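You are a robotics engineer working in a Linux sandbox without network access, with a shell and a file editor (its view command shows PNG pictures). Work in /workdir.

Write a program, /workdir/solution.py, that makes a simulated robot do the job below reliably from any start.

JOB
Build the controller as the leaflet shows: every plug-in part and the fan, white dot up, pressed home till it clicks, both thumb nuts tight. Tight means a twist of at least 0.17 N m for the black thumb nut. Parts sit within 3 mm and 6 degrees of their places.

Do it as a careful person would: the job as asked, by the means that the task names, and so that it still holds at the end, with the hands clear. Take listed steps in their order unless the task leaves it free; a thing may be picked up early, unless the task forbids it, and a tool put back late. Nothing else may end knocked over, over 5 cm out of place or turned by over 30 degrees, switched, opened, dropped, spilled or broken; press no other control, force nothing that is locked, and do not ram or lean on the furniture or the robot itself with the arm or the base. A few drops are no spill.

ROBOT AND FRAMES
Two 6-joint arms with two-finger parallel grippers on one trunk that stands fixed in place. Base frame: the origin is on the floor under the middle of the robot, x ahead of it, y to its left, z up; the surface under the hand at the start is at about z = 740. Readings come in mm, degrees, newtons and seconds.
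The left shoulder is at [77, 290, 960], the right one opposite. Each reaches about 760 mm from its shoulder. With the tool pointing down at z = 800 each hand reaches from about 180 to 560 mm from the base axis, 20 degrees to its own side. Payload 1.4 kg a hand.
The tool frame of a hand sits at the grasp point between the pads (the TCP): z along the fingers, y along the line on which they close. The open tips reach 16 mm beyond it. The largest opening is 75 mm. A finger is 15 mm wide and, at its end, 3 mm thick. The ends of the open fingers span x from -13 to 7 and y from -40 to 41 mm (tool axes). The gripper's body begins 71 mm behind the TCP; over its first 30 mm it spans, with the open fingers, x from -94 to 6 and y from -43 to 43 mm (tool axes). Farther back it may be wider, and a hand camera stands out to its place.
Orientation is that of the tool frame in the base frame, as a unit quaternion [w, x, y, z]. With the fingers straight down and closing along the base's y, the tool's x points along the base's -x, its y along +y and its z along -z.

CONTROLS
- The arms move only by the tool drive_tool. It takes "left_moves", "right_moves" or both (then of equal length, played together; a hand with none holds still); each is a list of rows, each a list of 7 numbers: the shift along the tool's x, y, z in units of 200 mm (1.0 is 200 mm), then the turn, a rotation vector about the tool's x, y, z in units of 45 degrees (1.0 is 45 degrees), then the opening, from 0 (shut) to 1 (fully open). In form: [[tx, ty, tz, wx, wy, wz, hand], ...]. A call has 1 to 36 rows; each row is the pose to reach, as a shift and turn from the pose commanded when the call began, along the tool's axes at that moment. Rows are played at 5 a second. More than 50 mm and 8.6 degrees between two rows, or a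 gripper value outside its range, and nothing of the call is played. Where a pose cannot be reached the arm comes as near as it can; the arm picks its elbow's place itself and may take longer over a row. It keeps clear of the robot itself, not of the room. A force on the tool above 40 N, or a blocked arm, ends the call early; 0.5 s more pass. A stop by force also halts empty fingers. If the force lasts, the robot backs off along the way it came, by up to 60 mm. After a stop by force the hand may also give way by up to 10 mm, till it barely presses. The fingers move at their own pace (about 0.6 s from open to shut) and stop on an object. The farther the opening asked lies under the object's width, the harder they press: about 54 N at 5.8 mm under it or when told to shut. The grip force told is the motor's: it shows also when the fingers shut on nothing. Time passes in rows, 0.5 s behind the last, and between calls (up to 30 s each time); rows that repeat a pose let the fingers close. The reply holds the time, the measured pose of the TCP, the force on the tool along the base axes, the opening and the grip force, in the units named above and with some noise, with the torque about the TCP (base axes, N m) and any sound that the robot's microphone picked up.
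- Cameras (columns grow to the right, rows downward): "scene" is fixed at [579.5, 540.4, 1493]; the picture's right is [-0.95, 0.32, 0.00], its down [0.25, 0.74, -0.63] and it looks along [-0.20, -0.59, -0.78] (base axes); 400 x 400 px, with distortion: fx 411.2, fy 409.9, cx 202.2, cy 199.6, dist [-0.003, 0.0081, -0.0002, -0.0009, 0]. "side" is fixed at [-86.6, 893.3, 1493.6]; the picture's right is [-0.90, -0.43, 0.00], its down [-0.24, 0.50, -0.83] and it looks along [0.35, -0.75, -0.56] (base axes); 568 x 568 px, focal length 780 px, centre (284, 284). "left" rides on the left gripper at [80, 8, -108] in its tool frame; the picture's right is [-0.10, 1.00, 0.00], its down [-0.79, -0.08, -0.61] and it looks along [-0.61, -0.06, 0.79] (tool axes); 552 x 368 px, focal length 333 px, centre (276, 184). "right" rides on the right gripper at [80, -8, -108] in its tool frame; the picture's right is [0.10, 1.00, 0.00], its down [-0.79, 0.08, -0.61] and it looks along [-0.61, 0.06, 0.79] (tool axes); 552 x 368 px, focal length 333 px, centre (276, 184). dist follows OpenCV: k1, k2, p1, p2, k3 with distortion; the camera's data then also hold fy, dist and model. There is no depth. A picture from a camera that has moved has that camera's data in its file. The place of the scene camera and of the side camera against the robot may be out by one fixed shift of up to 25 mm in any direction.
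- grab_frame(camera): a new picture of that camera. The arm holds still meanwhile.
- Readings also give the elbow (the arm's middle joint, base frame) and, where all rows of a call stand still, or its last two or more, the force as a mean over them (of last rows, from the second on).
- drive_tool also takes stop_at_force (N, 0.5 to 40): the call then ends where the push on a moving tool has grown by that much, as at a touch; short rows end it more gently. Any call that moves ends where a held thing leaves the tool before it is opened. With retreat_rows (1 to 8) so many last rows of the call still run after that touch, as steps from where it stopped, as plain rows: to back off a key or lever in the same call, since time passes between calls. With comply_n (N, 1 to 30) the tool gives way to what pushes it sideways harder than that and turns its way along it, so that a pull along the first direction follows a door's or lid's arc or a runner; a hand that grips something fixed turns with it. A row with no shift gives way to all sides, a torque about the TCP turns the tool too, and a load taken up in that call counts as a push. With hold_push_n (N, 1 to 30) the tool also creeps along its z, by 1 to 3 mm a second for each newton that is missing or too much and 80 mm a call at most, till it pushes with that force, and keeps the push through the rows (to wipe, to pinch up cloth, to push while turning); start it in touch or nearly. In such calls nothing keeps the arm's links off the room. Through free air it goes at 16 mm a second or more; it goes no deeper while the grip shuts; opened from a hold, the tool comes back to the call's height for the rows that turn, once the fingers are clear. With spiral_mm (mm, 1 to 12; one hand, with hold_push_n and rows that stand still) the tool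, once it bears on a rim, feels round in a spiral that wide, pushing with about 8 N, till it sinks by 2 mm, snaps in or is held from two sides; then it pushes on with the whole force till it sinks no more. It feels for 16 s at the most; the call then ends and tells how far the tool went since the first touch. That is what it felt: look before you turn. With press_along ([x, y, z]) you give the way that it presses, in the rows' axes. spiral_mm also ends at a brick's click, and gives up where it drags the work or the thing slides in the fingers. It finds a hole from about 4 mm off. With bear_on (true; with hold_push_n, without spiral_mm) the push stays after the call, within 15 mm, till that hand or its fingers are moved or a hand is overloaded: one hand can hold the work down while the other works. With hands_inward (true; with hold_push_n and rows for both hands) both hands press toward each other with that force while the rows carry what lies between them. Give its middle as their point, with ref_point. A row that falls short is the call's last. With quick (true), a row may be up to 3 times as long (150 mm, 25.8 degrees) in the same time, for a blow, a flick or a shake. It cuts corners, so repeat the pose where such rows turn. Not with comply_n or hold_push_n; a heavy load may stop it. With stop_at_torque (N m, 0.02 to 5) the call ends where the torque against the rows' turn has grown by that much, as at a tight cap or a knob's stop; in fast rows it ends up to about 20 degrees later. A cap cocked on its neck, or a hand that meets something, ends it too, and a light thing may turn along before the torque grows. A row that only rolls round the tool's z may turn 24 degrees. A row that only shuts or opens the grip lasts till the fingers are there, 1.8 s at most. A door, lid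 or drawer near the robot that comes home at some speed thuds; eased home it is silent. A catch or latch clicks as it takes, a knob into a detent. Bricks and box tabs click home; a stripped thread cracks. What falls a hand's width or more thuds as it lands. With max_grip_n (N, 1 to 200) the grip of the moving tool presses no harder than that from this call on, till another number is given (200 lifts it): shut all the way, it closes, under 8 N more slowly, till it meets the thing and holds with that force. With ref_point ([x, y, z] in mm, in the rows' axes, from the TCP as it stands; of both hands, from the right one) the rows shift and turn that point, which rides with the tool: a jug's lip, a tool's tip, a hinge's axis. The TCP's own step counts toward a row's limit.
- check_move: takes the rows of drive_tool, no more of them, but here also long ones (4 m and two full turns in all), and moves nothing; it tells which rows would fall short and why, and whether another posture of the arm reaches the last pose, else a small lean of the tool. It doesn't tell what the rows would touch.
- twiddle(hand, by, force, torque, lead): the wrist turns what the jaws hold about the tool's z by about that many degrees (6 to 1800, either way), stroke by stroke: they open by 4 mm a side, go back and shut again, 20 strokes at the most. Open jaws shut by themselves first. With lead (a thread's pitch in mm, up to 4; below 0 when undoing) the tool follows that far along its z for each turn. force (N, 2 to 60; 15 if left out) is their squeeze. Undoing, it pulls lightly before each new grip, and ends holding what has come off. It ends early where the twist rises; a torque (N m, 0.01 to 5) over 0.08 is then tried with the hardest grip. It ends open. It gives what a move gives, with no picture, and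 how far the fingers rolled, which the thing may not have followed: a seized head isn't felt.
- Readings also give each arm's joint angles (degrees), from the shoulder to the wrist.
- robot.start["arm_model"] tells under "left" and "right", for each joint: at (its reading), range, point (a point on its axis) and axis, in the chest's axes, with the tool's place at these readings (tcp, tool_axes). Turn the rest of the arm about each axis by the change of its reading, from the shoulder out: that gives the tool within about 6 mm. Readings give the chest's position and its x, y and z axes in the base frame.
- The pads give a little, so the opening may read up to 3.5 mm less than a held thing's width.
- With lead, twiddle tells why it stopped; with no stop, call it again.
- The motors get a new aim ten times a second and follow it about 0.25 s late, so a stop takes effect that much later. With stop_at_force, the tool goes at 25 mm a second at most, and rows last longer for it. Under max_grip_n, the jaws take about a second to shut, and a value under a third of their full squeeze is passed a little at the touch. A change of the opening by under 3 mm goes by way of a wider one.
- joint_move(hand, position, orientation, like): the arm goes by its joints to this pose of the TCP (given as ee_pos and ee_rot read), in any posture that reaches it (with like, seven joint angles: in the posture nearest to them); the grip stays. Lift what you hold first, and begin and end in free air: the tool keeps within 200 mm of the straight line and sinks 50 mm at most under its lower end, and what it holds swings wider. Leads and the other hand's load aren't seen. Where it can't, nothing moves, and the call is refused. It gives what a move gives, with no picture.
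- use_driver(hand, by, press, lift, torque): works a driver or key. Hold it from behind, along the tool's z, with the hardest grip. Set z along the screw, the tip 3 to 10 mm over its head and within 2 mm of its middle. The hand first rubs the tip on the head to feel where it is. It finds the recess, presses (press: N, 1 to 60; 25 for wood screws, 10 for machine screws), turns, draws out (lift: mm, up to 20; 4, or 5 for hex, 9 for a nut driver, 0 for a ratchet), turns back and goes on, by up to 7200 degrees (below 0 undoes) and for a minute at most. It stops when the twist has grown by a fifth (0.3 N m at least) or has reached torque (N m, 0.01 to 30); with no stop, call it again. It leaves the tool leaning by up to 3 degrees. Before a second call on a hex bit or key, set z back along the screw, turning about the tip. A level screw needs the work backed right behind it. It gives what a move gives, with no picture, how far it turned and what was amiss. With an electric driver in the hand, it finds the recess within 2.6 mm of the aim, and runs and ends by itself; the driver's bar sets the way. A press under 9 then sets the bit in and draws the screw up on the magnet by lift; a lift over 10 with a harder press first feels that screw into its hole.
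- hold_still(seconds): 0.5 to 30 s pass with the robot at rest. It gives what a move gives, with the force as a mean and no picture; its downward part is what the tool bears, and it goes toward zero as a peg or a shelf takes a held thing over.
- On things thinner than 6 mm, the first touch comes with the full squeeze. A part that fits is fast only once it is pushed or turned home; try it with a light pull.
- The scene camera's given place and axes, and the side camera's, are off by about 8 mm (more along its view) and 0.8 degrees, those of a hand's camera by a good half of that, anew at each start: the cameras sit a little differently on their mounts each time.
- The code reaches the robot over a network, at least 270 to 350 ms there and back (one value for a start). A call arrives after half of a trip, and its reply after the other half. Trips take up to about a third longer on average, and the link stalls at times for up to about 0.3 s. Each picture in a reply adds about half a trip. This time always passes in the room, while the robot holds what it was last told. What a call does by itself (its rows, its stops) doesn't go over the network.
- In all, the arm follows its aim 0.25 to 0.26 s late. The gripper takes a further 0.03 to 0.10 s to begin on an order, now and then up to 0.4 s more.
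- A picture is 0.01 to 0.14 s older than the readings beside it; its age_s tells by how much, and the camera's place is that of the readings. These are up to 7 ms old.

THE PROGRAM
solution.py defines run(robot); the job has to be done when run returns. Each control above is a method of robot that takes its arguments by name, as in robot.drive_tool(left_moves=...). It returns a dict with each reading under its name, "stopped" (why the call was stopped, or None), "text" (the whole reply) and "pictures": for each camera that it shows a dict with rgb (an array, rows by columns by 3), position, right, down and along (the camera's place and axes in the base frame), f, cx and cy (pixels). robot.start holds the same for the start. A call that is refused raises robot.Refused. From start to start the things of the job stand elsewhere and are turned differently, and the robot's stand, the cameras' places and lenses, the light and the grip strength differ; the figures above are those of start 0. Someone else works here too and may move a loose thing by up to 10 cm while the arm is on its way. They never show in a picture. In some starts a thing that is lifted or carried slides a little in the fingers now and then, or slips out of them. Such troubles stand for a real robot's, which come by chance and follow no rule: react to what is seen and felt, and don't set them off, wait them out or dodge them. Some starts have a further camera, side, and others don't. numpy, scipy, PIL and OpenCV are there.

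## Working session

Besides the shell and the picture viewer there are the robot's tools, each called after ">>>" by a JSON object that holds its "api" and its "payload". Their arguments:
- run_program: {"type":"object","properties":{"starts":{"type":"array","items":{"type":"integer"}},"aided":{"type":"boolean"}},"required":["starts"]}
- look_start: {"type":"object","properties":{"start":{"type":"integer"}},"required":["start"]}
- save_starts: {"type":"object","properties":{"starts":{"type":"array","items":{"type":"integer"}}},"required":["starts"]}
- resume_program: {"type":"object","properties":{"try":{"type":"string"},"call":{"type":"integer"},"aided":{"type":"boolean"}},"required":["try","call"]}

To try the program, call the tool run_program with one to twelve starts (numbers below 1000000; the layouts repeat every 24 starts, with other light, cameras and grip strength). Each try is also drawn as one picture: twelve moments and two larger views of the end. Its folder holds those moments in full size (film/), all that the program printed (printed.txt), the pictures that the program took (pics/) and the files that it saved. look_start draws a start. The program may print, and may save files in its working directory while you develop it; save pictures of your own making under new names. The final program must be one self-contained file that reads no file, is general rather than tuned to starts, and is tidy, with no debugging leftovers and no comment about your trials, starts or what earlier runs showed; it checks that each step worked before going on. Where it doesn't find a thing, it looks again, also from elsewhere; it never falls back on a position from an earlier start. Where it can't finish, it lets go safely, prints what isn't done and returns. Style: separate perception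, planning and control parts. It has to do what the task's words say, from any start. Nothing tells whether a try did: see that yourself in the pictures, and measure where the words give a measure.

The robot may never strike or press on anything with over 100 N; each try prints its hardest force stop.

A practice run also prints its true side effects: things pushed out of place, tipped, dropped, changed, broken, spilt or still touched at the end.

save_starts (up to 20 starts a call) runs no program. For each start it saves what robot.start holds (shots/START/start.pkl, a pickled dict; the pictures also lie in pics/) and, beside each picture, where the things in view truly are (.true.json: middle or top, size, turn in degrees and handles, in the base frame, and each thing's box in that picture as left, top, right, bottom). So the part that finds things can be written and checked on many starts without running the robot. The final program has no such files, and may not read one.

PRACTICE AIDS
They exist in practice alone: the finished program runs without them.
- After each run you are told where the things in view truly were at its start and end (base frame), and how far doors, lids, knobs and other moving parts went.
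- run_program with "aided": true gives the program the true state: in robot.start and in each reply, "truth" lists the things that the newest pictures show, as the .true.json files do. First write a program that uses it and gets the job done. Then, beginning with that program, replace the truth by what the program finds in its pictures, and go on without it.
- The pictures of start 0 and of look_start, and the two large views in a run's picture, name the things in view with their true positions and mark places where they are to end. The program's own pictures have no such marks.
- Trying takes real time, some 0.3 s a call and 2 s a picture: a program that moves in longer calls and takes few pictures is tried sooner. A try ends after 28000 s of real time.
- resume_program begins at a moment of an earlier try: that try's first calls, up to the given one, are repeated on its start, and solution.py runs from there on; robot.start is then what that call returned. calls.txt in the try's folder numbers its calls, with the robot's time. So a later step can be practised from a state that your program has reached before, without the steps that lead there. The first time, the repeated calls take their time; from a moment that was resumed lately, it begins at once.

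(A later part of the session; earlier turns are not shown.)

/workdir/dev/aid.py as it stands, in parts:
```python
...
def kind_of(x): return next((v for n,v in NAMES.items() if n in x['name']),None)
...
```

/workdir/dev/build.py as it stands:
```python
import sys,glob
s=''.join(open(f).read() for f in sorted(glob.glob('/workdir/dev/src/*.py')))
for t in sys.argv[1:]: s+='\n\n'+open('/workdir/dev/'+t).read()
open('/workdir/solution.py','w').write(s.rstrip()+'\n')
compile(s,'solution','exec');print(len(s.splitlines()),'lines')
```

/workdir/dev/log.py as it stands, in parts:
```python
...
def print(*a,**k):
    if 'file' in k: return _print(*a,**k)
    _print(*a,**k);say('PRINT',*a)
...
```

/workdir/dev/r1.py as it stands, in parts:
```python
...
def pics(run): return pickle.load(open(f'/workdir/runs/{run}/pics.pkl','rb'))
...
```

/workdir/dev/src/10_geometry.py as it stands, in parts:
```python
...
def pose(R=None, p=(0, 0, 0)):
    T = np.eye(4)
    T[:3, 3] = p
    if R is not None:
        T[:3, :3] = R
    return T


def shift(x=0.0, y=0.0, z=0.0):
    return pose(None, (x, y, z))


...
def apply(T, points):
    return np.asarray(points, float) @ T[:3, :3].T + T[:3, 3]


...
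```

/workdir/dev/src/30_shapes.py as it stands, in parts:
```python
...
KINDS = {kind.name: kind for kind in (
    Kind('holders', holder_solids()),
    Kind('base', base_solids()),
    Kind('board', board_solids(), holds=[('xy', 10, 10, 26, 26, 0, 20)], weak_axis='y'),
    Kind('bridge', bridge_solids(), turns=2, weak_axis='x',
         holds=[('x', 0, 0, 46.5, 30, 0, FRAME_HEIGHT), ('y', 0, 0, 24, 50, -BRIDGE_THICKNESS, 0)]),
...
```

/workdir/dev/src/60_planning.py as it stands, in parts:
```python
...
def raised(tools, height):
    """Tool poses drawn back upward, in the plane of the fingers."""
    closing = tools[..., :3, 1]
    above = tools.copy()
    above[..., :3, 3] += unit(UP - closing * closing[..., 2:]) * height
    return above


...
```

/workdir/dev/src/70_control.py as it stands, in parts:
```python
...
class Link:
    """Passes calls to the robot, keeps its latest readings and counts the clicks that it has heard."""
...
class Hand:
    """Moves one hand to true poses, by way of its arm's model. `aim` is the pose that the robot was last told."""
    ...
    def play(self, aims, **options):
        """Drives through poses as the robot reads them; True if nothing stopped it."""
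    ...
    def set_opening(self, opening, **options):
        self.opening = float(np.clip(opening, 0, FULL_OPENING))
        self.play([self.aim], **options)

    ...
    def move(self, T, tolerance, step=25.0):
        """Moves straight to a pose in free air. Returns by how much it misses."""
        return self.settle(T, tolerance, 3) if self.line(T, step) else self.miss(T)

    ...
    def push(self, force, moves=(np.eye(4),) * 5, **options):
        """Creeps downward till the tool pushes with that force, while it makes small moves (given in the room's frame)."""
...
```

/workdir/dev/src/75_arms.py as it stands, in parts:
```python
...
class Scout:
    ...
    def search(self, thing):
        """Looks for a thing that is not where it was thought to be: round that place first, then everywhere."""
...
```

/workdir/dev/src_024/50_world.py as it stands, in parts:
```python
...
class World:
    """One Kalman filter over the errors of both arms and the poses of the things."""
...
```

```bash
cd /workdir/runs; grep -h "left at" 02[246]_start*/log.txt | grep -o "/[0-9]*\]$" | sort | uniq -c; grep -B14 "left at.*/[3-9]\]" 02[246]_start*/log.txt | grep "pick\|left at\|push" | cut -c1-200; echo; echo push30:; grep -h "push30" 02[246]_start*/log.txt | grep -c snap;  grep -h "push30" 02[246]_start*/log.txt | grep -vc snap; echo push25; grep -h "push25" 02[246]_start*/log.txt | grep -c snap;  grep -h "push25" 02[246]_start*/log.txt | grep -vc snap; sed -n '331,332p' 026_start82/calls.txt | cut -c1-400; ls 026_start82 | head -20
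```

```text
    378 /0]
      1 /11]
      1 /12]
     70 /1]
     28 /2]
      9 /3]
      7 /4]
      3 /5]
      1 /6]
      4 /7]
      4 /8]
      1 /9]
022_start48/log.txt-   left at [-0.2 -0.4 -0.1  1.   0.1  0.3] True  [err [ -1.6 -10.4  -0.3] y-2 t1/0]
022_start48/log.txt-  pick c88 left final=True w18.3 at[526. 199. 778.] lean5 q[ 14.  57.  67.  57.  84. -85.] grasp[-1.3  0.  28.6]
022_start48/log.txt-    push25 c111 [-0.8  1.6 -1.7] y0.1 F[-2  1  3] Tz-0.01 w16.9  5 (left hand): it sank and bears again, or is held from two sides [-0.8, 0.4, -4.8] heard: snap
022_start48/log.txt:   left at [ 0.4  0.3  0.  -0.   0.4 -0.2] True  [err [-0.8 -9.7 -0.4] y-1 t0/6]
022_start49/log.txt-   left at [-0.3 -0.5  0.3  0.1 -0.3 -0.4] True  [err [10.3  0.5 -0.2] y-0 t0/1]
022_start49/log.txt-  pick c229 right final=True w18.3 at[277. -85. 768.] lean0 q[ 50.  31. 117.  34.  91. -36.] grasp[ 0.   0.  28.1]
022_start49/log.txt-    push25 c257 [ 0.2  0.1 -0.1] y0.2 F[1 2 6] Tz-0.02 w17.0  5 (right hand): it sank and bears again, or is held from two sides [-0.7, -0.4, -4.7] heard: snap
022_start49/log.txt:   left at [ 0.3 -0.1  0.3 -0.2  0.4  0.4] True  [err [10.5 -0.8  0.2] y-0 t0/5]
022_start50/log.txt-  pick c230 left final=True w18.3 at[441.  56. 778.] lean10 q[ 32.  51.  78.  44.  88. -14.] grasp[-2.7  0.  28.9]
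022_start50/log.txt-    push25 c251 [-0.7  0.2  3.5] y-0.4 F[-2  1  9] Tz-0.01 w16.9  [-0.1, 0.7, -0.1]
022_start50/log.txt-    push25 c268 [-2.2  1.3 -1. ] y0.1 F[-2  1  2] Tz0.01 w16.9  5 (left hand): it sank and bears again, or is held from two sides [-0.4, 0.9, -4.6] heard: snap
022_start50/log.txt:   left at [ 0.7 -0.1  0.2  0.2 -0.1  0.6] True  [err [ 8.6 -5.8 -0.2] y-1 t0/5]
022_start50/log.txt-  pick c276 right final=True w18.3 at[366. 110. 778.] lean15 q[ 55.  61.  59.  48.  84. -24.] grasp[-4.2  0.  29. ]
022_start50/log.txt-    push25 c298 [-1.8  0.1  0.3] y-0.1 F[-1 -1  2] Tz-0.03 w16.9  5 (right hand): it sank and bears again, or is held from two sides [0.0, 2.2, -4.7] heard: snap
022_start50/log.txt:   left at [ 1.2 -0.1  0.9 -0.   0.2 -0. ] True  [err [ 8.3 -6.1 -0.5] y-1 t0/9]
022_start50/log.txt-  pick c363 right final=True w19.0 at[466.  -5. 778.] lean15 q[ 37.  59.  62.  47.  82. -36.] grasp[ 0.   3.7 28.9]
022_start50/log.txt-    push25 c385 [-2.4 -0.   4.8] y-1.1 F[-2 -2  8] Tz0.03 w17.9  [-0.4, 0.4, -0.3]
022_start50/log.txt-    push25 c402 [-1.9 -3.3  0.1] y0.9 F[0 0 4] Tz0.02 w17.9  5 (right hand): it sank and bears again, or is held from two sides [0.1, 0.5, -4.9] heard: snap
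022_start50/log.txt:   left at [ 0.3  0.2 -0.7 -0.   0.3  0.8] True  [err [ 8.1 -6.9 -1.6] y-1 t0/7]
022_start50/log.txt-   left at [-0.1  0.2 -0.6  0.  -0.2  0.2] True  [err [ 6.9 -6.1 -0.4] y-2 t0/0]
022_start50/log.txt-  pick c470 right final=True w12.3 at[ 269. -148.  768.] lean5 q[ 28.  26. 128.  30.  87.  48.] grasp[ 1.1  0.  27.9]
022_start50/log.txt-    push25 c493 [1.5 0.2 0.5] y0.3 F[-1  1  5] Tz0.01 w12.0  5 (right hand): it sank and bears again, or is held from two sides [0.4, 0.6, -4.5] heard: snap
022_start50/log.txt:   left at [-0.5 -0.1  0.3 -0.   0.3  0. ] True  [err [ 5.8 -5.5  0.4] y-2 t0/4]
022_start51/log.txt-   left at [-0.3 -0.5 -0.2  1.   0.  -0.5] True  [err [-8.3  2.1 -0.7] y-0 t1/0]
022_start51/log.txt-  pick c147 left final=True w18.3 at[464. 256. 777.] lean0 q[ 1. 46. 87. 45. 89. 57.] grasp[ 0.   0.  28.1]
022_start51/log.txt-    push25 c169 [-0.6  1.2 -1.1] y-0.2 F[-1  1  5] Tz0.02 w17.0  5 (left hand): it sank and bears again, or is held from two sides [-0.8, 0.0, -4.8] heard: snap
022_start51/log.txt:   left at [ 0.5  0.1 -0.1  0.2  0.1 -0.2] True  [err [-8.   2.3 -0.6] y-0 t0/3]
022_start51/log.txt-    push4 c380 [-432.9  -15.9  -28. ] y-0.1 F[0 0 3] Tz0.0 w15.0  
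022_start51/log.txt-  pick c387 left final=True w12.3 at[301. 369. 767.] lean0 q[-14.  25. 129.  25.  88. -15.] grasp[ 0.   0.  27.3]
022_start51/log.txt-    push25 c407 [-1.2  1.9 -1. ] y-0.9 F[1 0 4] Tz-0.01 w11.8  5 (left hand): it sank and bears again, or is held from two sides [-0.4, -1.0, -4.6] heard: snap
022_start51/log.txt:   left at [ 0.1 -0.6  0.1  0.3  0.  -0.9] True  [err [-8.1  2.3 -0.1] y0 t0/3]
022_start52/log.txt-    push4 c273 [-111.7   45.8  -20.6] y-4.3 F[-1  1  4] Tz-0.03 w16.9  
022_start52/log.txt-  pick c280 left final=True w18.3 at[418. 151. 778.] lean5 q[20. 42. 95. 42. 93. 33.] grasp[-1.3  0.  28.6]
022_start52/log.txt-    push25 c306 [-0.6  1.1 -2. ] y-0.4 F[ 2 -2  5] Tz0.0 w16.9  5 (left hand): it sank and bears again, or is held from two sides [-1.1, 0.1, -4.9] heard: snap
022_start52/log.txt:   left at [1.  0.  0.5 0.1 0.6 0.1] True  [err [ 8.3 -2.1  0.2] y-0 t1/8]
022_start52/log.txt-   left at [-0.2  0.2 -0.6 -0.  -0.2  0.2] True  [err [ 6.7 -0.5 -0.9] y-0 t0/0]
022_start52/log.txt-  pick c679 left final=True w16.0 at[309. 241. 759.] lean33 q[ -6.  48. 107.  54.  70.  38.] grasp[ 0.  15.  23.4]
022_start52/log.txt-    push25 c702 [ 0.1  5.3 -1.8] y2.9 F[-3  1  3] Tz0.0 w14.7  5 (left hand): it sank and bears again, or is held from two sides [0.7, -2.2, -7.2] heard: snap
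022_start52/log.txt:   left at [-0.6  2.1 -0.4  0.   0.1  0.1] True  [err [ 7.7 -1.1 -0.8] y-2 t0/8]
022_start53/log.txt-   left at [-0.5 -0.2 -0.3  0.8  0.2 -0.4] True  [err [ 0.8 -7.2 -0.5] y-1 t1/0]
022_start53/log.txt-  pick c90 left final=True w18.3 at[407.  98. 778.] lean5 q[26. 44. 92. 43. 92. 44.] grasp[-1.3  0.  28.6]
022_start53/log.txt-    push25 c111 [-1.   0.9 -2.4] y-1.1 F[-1  2  2] Tz-0.01 w17.0  5 (left hand): it sank and bears again, or is held from two sides [-1.1, 2.3, -4.6] heard: snap
022_start53/log.txt:   left at [ 0.3  0.  -0.3  0.2 -0.  -0.7] True  [err [ 1.1 -6.8 -0.5] y-1 t0/4]
022_start54/log.txt-   left at [-0.5 -0.2  0.3  0.  -0.1  0.3] True  [err [-1.9  4.  -0.1] y1 t0/0]
022_start54/log.txt-  pick c302 left final=True w16.0 at[335. 238. 760.] lean34 q[  40.   27.  154.  -14.  124. -112.] grasp[ 0.  14.2 25. ]
022_start54/log.txt-    push25 c324 [ 0.7  2.8 -1.6] y2.4 F[-2  2  3] Tz0.02 w14.8  5 (left hand): it sank and bears again, or is held from two sides [-1.8, -1.5, -6.2] heard: snap
022_start54/log.txt:   left at [-0.5  0.1 -0.3 -0.2  0.5  0.8] True  [err [-1.   4.8 -0.6] y-2 t0/4]
022_start55/log.txt-    push4 c165 [-88.6  43.1 -19.8] y-7.7 F[0 0 6] Tz0.02 w12.9  
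022_start55/log.txt-  pick c172 left final=True w18.3 at[478. 250. 778.] lean5 q[ 8. 48. 82. 44. 90.  4.] grasp[-1.3  0.  28.6]
022_start55/log.txt-    push25 c196 [-0.2  0.1 -1.9] y-0.5 F[0 0 5] Tz-0.01 w17.0  5 (left hand): it sank and bears again, or is held from two sides [0.0, -0.1, -4.3] heard: snap
022_start55/log.txt:   left at [ 0.6  0.   0.2  0.   0.4 -0.5] True  [err [7.9 8.3 0.1] y2 t0/7]
022_start55/log.txt-    push4 c326 [-286.7  190.8  -22.3] y-21.3 F[-2  0  6] Tz0.0 w18.0  
022_start55/log.txt-  pick c333 left final=True w19.0 at[649. 226. 775.] lean40 q[  7.  59.  70.  11.  80. -14.] grasp[ 0.   8.8 26.1]
022_start55/log.txt-    push25 c350 [-1.5  2.4 -1.2] y0.8 F[-3  4  3] Tz0.04 w17.7  5 (left hand): it sank and bears again, or is held from two sides [-0.8, 0.6, -5.7] heard: snap
022_start55/log.txt:   left at [-0.5 -0.  -0.4 -0.  -0.1  0.2] True  [err [ 8.6  9.  -0.6] y1 t0/4]
022_start55/log.txt-    push4 c397 [-182.4  161.4  -17.8] y28.6 F[-1  2  3] Tz0.02 w18.0  
022_start55/log.txt-  pick c404 left final=True w19.0 at[663. 128. 774.] lean50 q[ 10.  72.  49.  21.  53. -40.] grasp[ 0.   7.6 24.6]
022_start55/log.txt-    push25 c424 [-0.3  4.3 -2.5] y2.1 F[-2  0  4] Tz0.0 w18.0  5 (left hand): it sank and bears again, or is held from two sides [-2.6, -1.2, -6.4] heard: snap
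022_start55/log.txt:   left at [-0.2  0.  -0.  -0.2 -0.   1. ] True  [err [ 8.9  9.  -0.5] y0 t0/3]
022_start55/log.txt-  pick c432 right final=True w12.3 at[ 381. -109.  768.] lean5 q[ 34.  39. 102.  39.  86. -61.] grasp[-1.1  0.  27.9]
022_start55/log.txt-    push25 c457 [ 0.5 -1.  -1.2] y0.0 F[-1 -1  2] Tz0.0 w11.9  5 (right hand): it sank and bears again, or is held from two sides [-0.1, 0.5, -4.6] heard: snap
022_start55/log.txt:   left at [-0.   0.5  0.3 -0.3 -0.   0. ] True  [err [10.   7.3  0.3] y2 t0/3]
022_start55/log.txt-  pick c466 left final=True w12.3 at[392. 289. 768.] lean25 q[ -2.  30. 118.  32.  64. -93.] grasp[-6.4  0.  28.5]
022_start55/log.txt-    push25 c488 [ 1.  -3.1 -2.4] y-0.0 F[0 1 2] Tz0.0 w11.9  5 (left hand): it sank and bears again, or is held from two sides [0.1, 0.4, -4.0] heard: snap
022_start55/log.txt:   left at [-0.3 -0.2 -0.3  0.4 -0.1  0.7] True  [err [10.6  7.7 -0.4] y1 t0/5]
022_start56/log.txt-    push4 c67 [ -24.9 -201.   -28.4] y-28.8 F[-1  0  4] Tz-0.03 w46.8  
022_start56/log.txt-  pick c74 right final=True w16.0 at[296.  -7. 768.] lean10 q[ 50.  37. 105.  35.  99.  77.] grasp[ 4.2  0.  27.6]
022_start56/log.txt-    push25 c98 [ 1.1 -0.8  1. ] y-0.3 F[-2 -2  1] Tz-0.04 w16.8  5 (right hand): it sank and bears again, or is held from two sides [0.2, -0.7, -4.9] heard: snap
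022_start56/log.txt:   left at [-0.2 -0.7  0.6 -0.1 -0.1 -0.6] True  [err [ 3.7 -9.2  0.2] y-2 t0/3]
022_start56/log.txt-  pick c211 left final=True w19.0 at[421. 240. 757.] lean35 q[-11.  52.  99.  45.  58.  75.] grasp[ 0.  13.9 24.1]
022_start56/log.txt-    push25 c237 [-2.1  4.1 -2.4] y3.5 F[-3  2  2] Tz0.05 w17.9  5 (left hand): it sank and bears again, or is held from two sides [-1.4, -0.8, -7.0] heard: snap
022_start56/log.txt:   left at [ 0.   0.1 -1.1  0.   0.2  0. ] True  [err [ 1.9 -8.7 -0.2] y-0 t0/4]
022_start56/log.txt-  pick c245 right final=True w19.0 at[408.  74. 778.] lean15 q[48. 60. 60. 44. 87. -7.] grasp[ 0.   3.7 28.9]
022_start56/log.txt-    push25 c263 [ 1.4 -1.9 -0.1] y0.0 F[-2 -1  3] Tz-0.03 w17.9  5 (right hand): it sank and bears again, or is held from two sides [-2.3, -0.9, -5.1] heard: snap
022_start56/log.txt:   left at [ 0.3  0.3 -0.8 -0.   0.2  0.5] True  [err [ 2.9 -9.2 -1.8] y-1 t0/7]
022_start58/log.txt-   left at [-0.1  0.   0.  -0.   0.  -0. ] False  [err [ -4.  -15.6  -0.6] y-1 t0/1]
022_start58/log.txt-  pick c82 right final=True w18.3 at[347.   9. 778.] lean5 q[49. 49. 80. 43. 91. 14.] grasp[-1.3  0.  28.6]
022_start58/log.txt-    push25 c105 [ 1.4  0.6 -0.5] y0.5 F[1 1 5] Tz-0.03 w16.8  5 (right hand): it sank and bears again, or is held from two sides [-0.8, 0.2, -4.8] heard: snap
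022_start58/log.txt:   left at [ 0.7 -0.2  0.4 -0.2  0.2 -0. ] True  [err [ -3.7 -13.4  -0.2] y-2 t0/8]
022_start58/log.txt-   left at [-0.2  0.5 -0.1  0.1  0.1  0.6] True  [err [ -7.9 -16.5  -0.2] y-1 t0/1]
022_start58/log.txt-  pick c286 right final=True w16.0 at[417.  22. 777.] lean10 q[ 45.  58.  64.  46.  84. -33.] grasp[ 0.   2.2 28. ]
022_start58/log.txt-    push25 c309 [ 0.8 -1.9 -0.5] y0.0 F[-1 -1  4] Tz0.0 w15.0  5 (right hand): it sank and bears again, or is held from two sides [-2.2, 0.8, -4.9] heard: snap
022_start58/log.txt:   left at [ 0.5  0.8 -0.6 -0.2  0.4  0.3] True  [err [ -7.2 -14.3  -0.7] y-2 t0/7]
024_start62/log.txt-   left at [ 0.3  0.2 -0.7 -0.1  0.2  0.2] True  [err [ 0.8 -2.9  0.2] y-1 t0/1]
024_start62/log.txt-  pick c216 left final=True w15.5 at[659. 192. 767.] lean35 q[  6.  72.  43.  34.  72. -27.] grasp[-5.6  0.  26.6] open8
024_start62/log.txt-    push25 c232 [ 4.3 -2.  -1.5] y-0.7 F[-1  1  3] Tz0.01 w14.6  5 (left hand): it sank and bears again, or is held from two sides [-0.7, -1.3, -6.1] heard: snap
024_start62/log.txt:   left at [-0.2  0.3  0.2  0.1 -0.3  0.2] True  [err [ 0.6 -2.4 -0.8] y1 t1/4]
024_start67/log.txt-   left at [ 0.  -0.6 -1.   0.  -0.1 -0.9] True  [err [-5.6 -4.8 -0.8] y-1 t0/0]
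024_start67/log.txt-  pick c286 right final=True w18.3 at[316. 106. 769.] lean10 q[ 58.  58.  66.  48. 100.  55.] grasp[-2.7  0.  28.9] open8
024_start67/log.txt-    push25 c307 [ 0.1  0.4 -1.7] y-0.1 F[0 1 6] Tz0.02 w17.0  5 (right hand): it sank and bears again, or is held from two sides [0.3, 0.6, -4.2] heard: snap
024_start67/log.txt:   left at [-0.3  0.3 -1.  -0.  -0.2 -0.3] True  [err [-5.9 -4.1 -0.8] y-1 t0/8]
026_start73/log.txt-  pick c216 left final=True w15.5 at[584. 132. 770.] lean35 q[ 15.  56.  75.  21.  71. -29.] grasp[-8.1  0.  29.7] open8
026_start73/log.txt-    push25 c236 [ 0.5 -1.4 -2.1] y0.3 F[-2  3  2] Tz0.01 w14.4  5 (left hand): it sank and bears again, or is held from two sides [-0.5, 1.6, -5.6] heard: snap
026_start73/log.txt:   left at [ 0.4 -0.1  0.3 -1.   0.8  0.6] True  [err [11.9  0.5  0.1] y1 t2/3]
026_start74/log.txt-   left at [ 0.1 -0.5  0.6 -1.3  0.3  0.4] True  [err [ 9.2 -7.8  0.2] y-0 t1/1]
026_start74/log.txt-  pick c156 left final=True w18.3 at[441.  56. 778.] lean10 q[ 32.  51.  78.  44.  88. -14.] grasp[-2.7  0.  28.9] open8
026_start74/log.txt-    push25 c177 [-2.1 -0.1 -1.4] y0.0 F[0 0 4] Tz0.01 w17.0  5 (left hand): it sank and bears again, or is held from two sides [0.1, -0.2, -3.6] heard: snap
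026_start74/log.txt:   left at [ 0.1  0.1 -0.6  0.2 -0.2  0.1] True  [err [ 9.6 -6.9 -1.2] y-1 t0/3]
026_start78/log.txt-   left at [ 0.1 -0.1 -0.5  0.1 -0.3 -0.2] True  [err [-1.4  2.6 -0.8] y0 t0/0]
026_start78/log.txt-  pick c128 left final=True w13.7 at[696. 247. 768.] lean40 q[ 5. 72. 45. 21. 87. -3.] grasp[ 0.  11.7 28.4] open8
026_start78/log.txt-    push25 c150 [-2.4  2.5 -1.4] y0.3 F[-4  1  5] Tz0.01 w12.8  5 (left hand): it sank and bears again, or is held from two sides [-1.4, -0.5, -5.4] heard: snap
026_start78/log.txt:   left at [-0.5  0.1  0.5 -0.3 -1.1 -0.2] True  [err [-2.   3.   0.1] y1 t1/3]
026_start78/log.txt-    push4 c277 [235.5 -97.2 -27.2] y-1.4 F[-1  0  4] Tz0.07 w14.6  
026_start78/log.txt-  pick c284 right final=True w12.3 at[ 333. -336.  767.] lean0 q[ -7.  29. 122.  30.  91.  -7.] grasp[ 0.   0.  27.3] open8
026_start78/log.txt-    push25 c300 [ 1.  -2.2 -0.8] y-0.7 F[-2  0  2] Tz0.04 w11.9  5 (right hand): it sank and bears again, or is held from two sides [-1.4, -0.2, -5.3] heard: snap
026_start78/log.txt:   left at [-0.6  0.3 -0.5  0.2 -0.2 -0.4] True  [err [ 0.1  3.  -0.7] y0 t0/3]
026_start79/log.txt-   left at [-0.5  0.1 -0.7 -0.2 -0.   0. ] True  [err [8.3 9.3 0. ] y1 t0/2]
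026_start79/log.txt-  pick c185 left final=True w19.0 at[656. 130. 774.] lean50 q[ 10.  70.  52.  20.  53. -40.] grasp[ 0.   7.6 24.6] open8
026_start79/log.txt-    push25 c202 [-1.4  3.4 -0.9] y2.2 F[-3  2  3] Tz0.0 w18.0  5 (left hand): it sank and bears again, or is held from two sides [-1.4, -0.6, -5.0] heard: snap
026_start79/log.txt:   left at [-0.7 -0.5  0.4  0.1 -0.1  1.1] True  [err [10.   9.9 -0.8] y1 t0/4]

push30:
2
26
push25
300
95
331 662.8 s drive_tool
332 665.7 s drive_tool
calls.txt
film
film.png
log.txt
pics
pics.pkl
printed.txt
solution.py
state108.pkl
state138.pkl
state164.pkl
state192.pkl
state247.pkl
state26.pkl
state277.pkl
state306.pkl
state367.pkl
state389.pkl
state418.pkl
state440.pkl
```

```bash
cd /workdir/runs; for f in 02[46]_start*/log.txt; do awk -v f=${f:9:2} '/^== /{if(n>1)print f,k,s; k=$2;n=0;s=""} /push25/{n++; match($0,/\[[^]]*\] heard|\[[-0-9., ]*\]( max.*)?$/); s=s" | "substr($0,RSTART,RLENGTH)} /push30/{s=s" P30"($0~/snap/?"snap":"")} END{if(n>1)print f,k,s}' $f; done | sed 's/ max [0-9]* N//g' | cut -c1-170
```

```text
60 processor  | [-0.3, 0.5, 0.2] | [-1.1, -1.0, -5.8] heard
60 fan  | [-0.3, 0.4, -0.5] | [-3.1, -0.1, -4.2] heard
70 processor  | [-0.1, 0.7, 0.4] | [-0.3, 0.9, -5.2] heard
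70 fan  | [0.0, 0.3, -0.2] | [0.2, -1.5, 0.4] | [1.0, -1.7, 1.1]
70 fan  | [0.3, 0.7, -0.2] | [0.8, 0.7, -1.2] | [1.7, 0.6, -1.5]
70 fan  | [1.0, 1.1, -5.6] P30 | [2.9, -1.4, -2.9] P30 | [0.7, 3.8, 0.5]
71 terminal  | [0.1, 0.9, -0.1] | [-0.5, -3.0, -6.2] heard
71 fan  | [0.1, 0.7, 0.1] | [1.8, -0.7, -4.7] heard
73 processor  | [-0.5, 0.1, -0.1] | [0.0, 0.4, -5.0] heard
74 driver  | [0.2, 0.9, 0.0] | [-0.4, -0.5, -5.5] heard
74 relay  | [0.0, 0.6, -0.2] | [0.0, 0.0, -4.5] heard
75 processor  | [0.1, 0.8, 0.0] | [-0.4, 0.4, -4.9] heard
76 fan  | [0.1, 0.5, -0.4] | [1.6, -6.3, 0.3] | [-0.9, 2.8, -1.3] P30
79 fan  | [-0.6, 0.4, 0.0] | [-0.4, -0.6, -0.2] | [3.3, -2.9, 0.8]
79 fan  | [-0.6, 0.4, 0.2] | [1.9, 1.7, -5.0] heard
81 fan  | [-0.3, 0.1, -0.4] | [0.9, -1.1, -1.1] | [1.4, -0.7, -0.8]
81 fan  | [0.0, -0.3, -0.5] | [0.0, -0.5, -0.9] heard
82 fuse  | [-0.3, -0.4, -2.9] | [0.0, 0.5, 0.1] | [-1.1, 0.6, 0.0] P30
82 terminal  | [0.0, 0.0, -3.3] P30 | [-0.4, 0.7, -0.2] P30 | [-1.1, 0.2, -0.5] P30
83 terminal  | [0.4, 0.0, -0.2] | [-0.5, -0.4, -5.1] heard
```

```bash
cd /workdir/dev; cat > u7.py <<'E'
from r1 import *
for run in sorted(glob.glob('/workdir/runs/02[246]_start*')):
    P=pics(os.path.basename(run));S={}
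    for k,r in enumerate(P):
        built=[(n,T) for n,T,h,b in r['things'] if b and n not in('board','bridge')]
        for n,T in built:
            m=apply(T,KINDS[n].shape.middle)
            c=[x for x in r['truth'] or [] if kind_of(x)==n]
            if not c: continue
            x=min(c,key=lambda x:np.linalg.norm(np.array(x['centre'])-m))
            if np.linalg.norm(np.array(x['centre'])-m)<22: S.setdefault(x['name'],[]).append((k,x['tilt'],x['centre'][2]))
    for n,s in S.items():
        t=[v[1] for v in s]
        if max(t)>=3: print(run[-2:],n,len(t),[round(v) for v in t[:5]],[round(v) for v in t[-3:]],s[-1][2])
print(P[-1]['truth'][0])
E
timeout 250 python3 u7.py 2>&1 | tail -60
```

```text
48 purple driver module 302 [6, 6, 6, 6, 6] [1, 0, 0] 778.0
49 purple driver module 260 [5, 5, 5, 5, 5] [1, 1, 0] 778.0
50 purple driver module 210 [5, 5, 5, 5, 5] [1, 2, 1] 778.0
50 yellow relay 49 [7, 7, 7, 7, 7] [3, 3, 3] 780.0
50 orange terminal 70 [0, 0, 0, 0, 0] [0, 0, 0] 779.0
51 purple driver module 418 [3, 3, 3, 3, 3] [1, 0, 0] 778.0
51 yellow relay 120 [11, 11, 11, 11, 11] [4, 4, 3] 781.0
51 orange terminal 132 [3, 3, 3, 3, 3] [0, 0, 0] 779.0
52 processor module 201 [2, 2, 2, 2, 2] [0, 0, 0] 777.0
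52 purple driver module 514 [8, 8, 8, 7, 7] [1, 0, 0] 778.0
52 red fuse 139 [1, 1, 1, 1, 1] [0, 0, 0] 778.0
52 yellow relay 132 [1, 1, 1, 1, 1] [0, 0, 0] 779.0
52 orange terminal 204 [0, 0, 0, 0, 0] [2, 0, 2] 779.0
53 processor module 94 [0, 0, 0, 0, 0] [1, 1, 1] 777.0
53 purple driver module 242 [4, 4, 4, 4, 4] [1, 0, 0] 778.0
54 orange terminal 120 [0, 0, 0, 0, 0] [1, 0, 1] 779.0
55 purple driver module 354 [7, 7, 7, 6, 6] [1, 0, 0] 778.0
55 red fuse 94 [4, 4, 4, 3, 3] [0, 0, 0] 778.0
55 yellow relay 78 [3, 3, 3, 3, 3] [1, 1, 1] 779.0
55 orange terminal 136 [3, 3, 3, 3, 3] [0, 1, 0] 779.0
56 processor module 105 [3, 3, 3, 3, 3] [1, 1, 1] 777.0
56 red fuse 68 [4, 4, 4, 3, 3] [0, 0, 0] 778.0
56 yellow relay 62 [7, 7, 7, 7, 6] [3, 3, 3] 780.0
56 orange terminal 104 [12, 12, 12, 11, 11] [0, 4, 0] 779.0
58 purple driver module 427 [8, 8, 8, 8, 8] [2, 0, 0] 778.0
58 orange terminal 171 [7, 7, 7, 7, 7] [0, 1, 0] 779.0
62 yellow relay 48 [4, 4, 4, 4, 2] [0, 0, 0] 780.0
67 purple driver module 173 [0, 0, 0, 0, 0] [0, 0, 3] 779.0
73 yellow relay 68 [3, 3, 3, 3, 3] [1, 1, 1] 779.0
74 purple driver module 183 [3, 3, 3, 3, 3] [1, 0, 1] 778.0
78 purple driver module 211 [0, 0, 0, 0, 0] [0, 1, 0] 778.0
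78 orange terminal 88 [1, 1, 1, 1, 1] [1, 0, 1] 779.0
79 yellow relay 71 [4, 4, 4, 4, 4] [1, 1, 1] 780.0
82 processor module 143 [1, 1, 1, 1, 1] [0, 0, 0] 777.0
82 purple driver module 388 [0, 0, 0, 0, 0] [0, 0, 0] 778.0
82 red fuse 104 [0, 0, 0, 0, 0] [0, 0, 0] 778.0
82 yellow relay 98 [2, 2, 2, 2, 1] [0, 0, 0] 779.0
{'name': 'grey controller base', 'centre': [362.0, 77.0, 788.0], 'size': [216.0, 126.0, 79.0], 'yaw': -90.0, 'tilt': 0, 'foot_top_z': [749.0, 828.0]}
```

```bash
cd /workdir/dev; grep -n -A12 "pick c286" ../runs/024_start67/log.txt | cut -c1-200; cat > x1.py <<'E'
def run(robot):
    link=Link(robot);W=World();h=Hand(link,W,'right');h.opening=0
    def tilt(tag):
        r=robot.grab_frame(camera='right');print(tag,link.reply['clock'],link.reply['right_wrist_force'],h.pose[:3,3].round(1),[(x['centre'],x['tilt']) for x in r['truth'] if 'driver' in x['name']])
    tilt('start')
    h.push(10);tilt('10')
    h.push(20);tilt('20')
    h.play([shift(z=0.3) @ h.reading]);h.set_opening(26);tilt('open')
    T=h.pose;h.move(raised(T,14),1);h.set_opening(0);tilt('up')
    h.push(8,[np.eye(4)]*8);tilt('top 8')
    h.push(20,[np.eye(4)]*8);tilt('top 20')
    h.move(raised(h.pose,30),3);tilt('end')
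E
python3 build.py x1.py
```

```text
172:  pick c286 right final=True w18.3 at[316. 106. 769.] lean10 q[ 58.  58.  66.  48. 100.  55.] grasp[-2.7  0.  28.9] open8
173-   look#65 c289 r boa83 pro40 spa29 dri86 rel91 fus67 
174-   close w17.0
175-   shut w17.0 off [ 0.7 -0.8 -0.1]  [err [-4.  -2.4 -0.3] y-0 t0/0]
176-   look#66 c302 r *dri45 boa75 bas99 hol87 spa85  [err [-5.5 -3.4 -2.5] y-1 t0/12]
177-   look#67 c304 r *dri36 boa73 bas100 hol90  [err [-5.2 -3.9 -2.5] y-1 t0/12]
178-    push25 c307 [ 0.1  0.4 -1.7] y-0.1 F[0 1 6] Tz0.02 w17.0  5 (right hand): it sank and bears again, or is held from two sides [0.3, 0.6, -4.2] heard: snap
179-   look#68 c311 r boa79 bas99 hol94 dri78 
180-   left at [-0.3  0.3 -1.  -0.  -0.2 -0.3] True  [err [-5.9 -4.1 -0.8] y-1 t0/8]
181-== fuse c311 t585 cpu99
182-   look#69 c313 r pro51 hol94 spa54 rel87 ter81 
183-   look#70 c315 r pro48 rel70 ter89 
184-   identify fuse [383. 200. 758.] -> [383. 201. 757.] merit 1.77 tilt 3
2283 lines
```

>>> {"api": "resume_program", "payload": {"try": "024_start67", "call": 307, "aided": true}}

```text
start 67: the program ran to its end; ended at 605 s after 22 calls; force stops 0; side effects: driver is still touched; picture: runs/027_start67/film.png
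truly, at the start (base frame, mm): grey controller base middle [461.0, -23.0, 788.0], turned -90.0 degrees; green main board middle [601.0, -55.0, 768.0], turned -90.0 degrees; white spacer middle [366.0, 25.0, 762.0], turned 82.0 degrees; white spacer middle [459.0, 207.0, 771.0], turned 39.0 degrees; grey fan bridge middle [427.0, -259.0, 761.0], turned -90.0 degrees; processor module middle [670.0, 245.0, 756.0], turned 1.0 degrees; purple driver module middle [323.0, 109.0, 750.0], turned -177.0 degrees; purple driver module middle [320.0, -10.0, 750.0], turned 146.0 degrees; purple driver module middle [458.0, 154.0, 759.0], turned 7.0 degrees; yellow relay middle [367.0, 100.0, 751.0], turned 162.0 degrees; red fuse middle [386.0, 202.0, 759.0], turned 9.0 degrees; orange terminal middle [580.0, 261.0, 760.0], turned 80.0 degrees; orange terminal middle [363.0, 296.0, 751.0], turned 16.0 degrees; black thumb nut middle [323.0, -116.0, 747.0], turned -168.0 degrees; black thumb nut middle [635.0, -310.0, 756.0], turned 158.0 degrees; black fan middle [501.0, -201.0, 759.0], turned 120.0 degrees
truly, at the end (base frame, mm): grey controller base middle [461.0, -23.0, 788.0], turned -90.0 degrees; green main board middle [462.0, -24.0, 798.0], turned -90.0 degrees; white spacer middle [366.0, 25.0, 762.0], turned 82.0 degrees; white spacer middle [459.0, 207.0, 771.0], turned 39.0 degrees; grey fan bridge middle [427.0, -259.0, 761.0], turned -90.0 degrees; processor module middle [330.0, 168.0, 751.0], turned -45.0 degrees; purple driver module middle [429.0, -31.0, 804.0], turned -90.0 degrees; purple driver module middle [431.0, 41.0, 809.0], turned 90.0 degrees; purple driver module middle [430.0, 5.0, 806.0], turned -91.0 degrees; yellow relay middle [367.0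, 100.0, 751.0], turned 162.0 degrees; red fuse middle [386.0, 202.0, 759.0], turned 9.0 degrees; orange terminal middle [580.0, 261.0, 760.0], turned 80.0 degrees; orange terminal middle [363.0, 296.0, 751.0], turned 16.0 degrees; black thumb nut middle [323.0, -116.0, 747.0], turned -168.0 degrees; black thumb nut middle [635.0, -310.0, 756.0], turned 158.0 degrees; black fan middle [501.0, -201.0, 759.0], turned 120.0 degrees
start 581.9 [0.4, 0.5, 6.1] [426.2 -18.4 797.3] [([429.0, -30.0, 778.0], 11), ([430.0, 44.0, 778.0], 0), ([429.0, 8.0, 778.0], 0)]
10 584.2 [1.6, 0.3, 11.3] [425.9 -18.2 796.8] [([429.0, -30.0, 778.0], 11), ([430.0, 44.0, 778.0], 0), ([429.0, 8.0, 778.0], 0)]
20 586.4 [0.0, 0.0, 18.5] [425.8 -19.2 795.1] [([429.0, -30.0, 778.0], 11), ([430.0, 44.0, 778.0], 0), ([429.0, 8.0, 778.0], 0)]
open 589.2 [1.0, 1.0, 5.5] [425.2 -20.2 788.6] [([429.0, -29.0, 778.0], 7), ([429.0, 44.0, 778.0], 0), ([429.0, 8.0, 778.0], 0)]
up 595.0 [1.7, 1.8, -0.1] [425.6 -20.  803.6] [([428.0, -29.0, 778.0], 6), ([429.0, 44.0, 778.0], 0), ([428.0, 8.0, 778.0], 0)]
top 8 598.0 [-0.1, -0.9, 9.3] [425.7 -20.8 801.2] [([428.0, -29.0, 778.0], 7), ([429.0, 44.0, 778.0], 0), ([428.0, 8.0, 778.0], 0)]
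top 20 600.9 [-1.4, -0.4, 19.4] [425.2 -20.8 799.1] [([428.0, -29.0, 778.0], 6), ([429.0, 44.0, 778.0], 0), ([428.0, 8.0, 778.0], 0)]
end 604.5 [1.3, -0.6, -3.7] [425.6 -21.1 828.8] [([429.0, -31.0, 804.0], 6), ([431.0, 41.0, 809.0], 9), ([430.0, 5.0, 806.0], 9)]
```

```bash
cd /workdir/dev; cat > u8.py <<'E'
import glob,re,numpy as np
rows=[]
for run in sorted(glob.glob('/workdir/runs/02[46]_start*')):
    final=False;first=False
    for l in open(run+'/log.txt'):
        if 'pick c' in l: final='final=True' in l;first=True
        m=re.search(r'look#(\d+) c\d+ . \*(\w\w\w)(\d+).* t(\d+)/(\d+)\]',l)
        if m and final and first: rows.append((run[-11:],int(m[1]),m[2],int(m[3]),int(m[4]),int(m[5])));first=False
for k in sorted({r[2] for r in rows}):
    s=[r[3] for r in rows if r[2]==k and abs(r[4]-r[5])<3]
    print(k,len(s),np.percentile(s,[0,5,15,50]).round(),[(r[0][-2:],r[1],r[3],r[4],r[5]) for r in rows if r[2]==k and (abs(r[4]-r[5])>=3 or r[4]>=3)])
E
python3 u8.py
```

```text
boa 24 [69. 71. 74. 84.] []
bri 23 [46. 49. 55. 61.] []
dri 67 [23. 44. 53. 68.] [('67', 66, 45, 0, 12), ('74', 37, 62, 0, 5), ('75', 34, 80, 0, 3)]
fan 22 [58. 67. 69. 76.] [('70', 107, 45, 0, 13), ('70', 114, 34, 1, 13), ('70', 122, 47, 0, 12)]
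fus 23 [13. 18. 34. 62.] []
nut 44 [39. 41. 49. 60.] [('70', 83, 63, 0, 6), ('78', 93, 63, 0, 3)]
pro 23 [37. 50. 59. 68.] []
rel 22 [39. 44. 63. 73.] []
spa 46 [ 8. 16. 28. 50.] []
ter 44 [38. 44. 49. 57.] []
```

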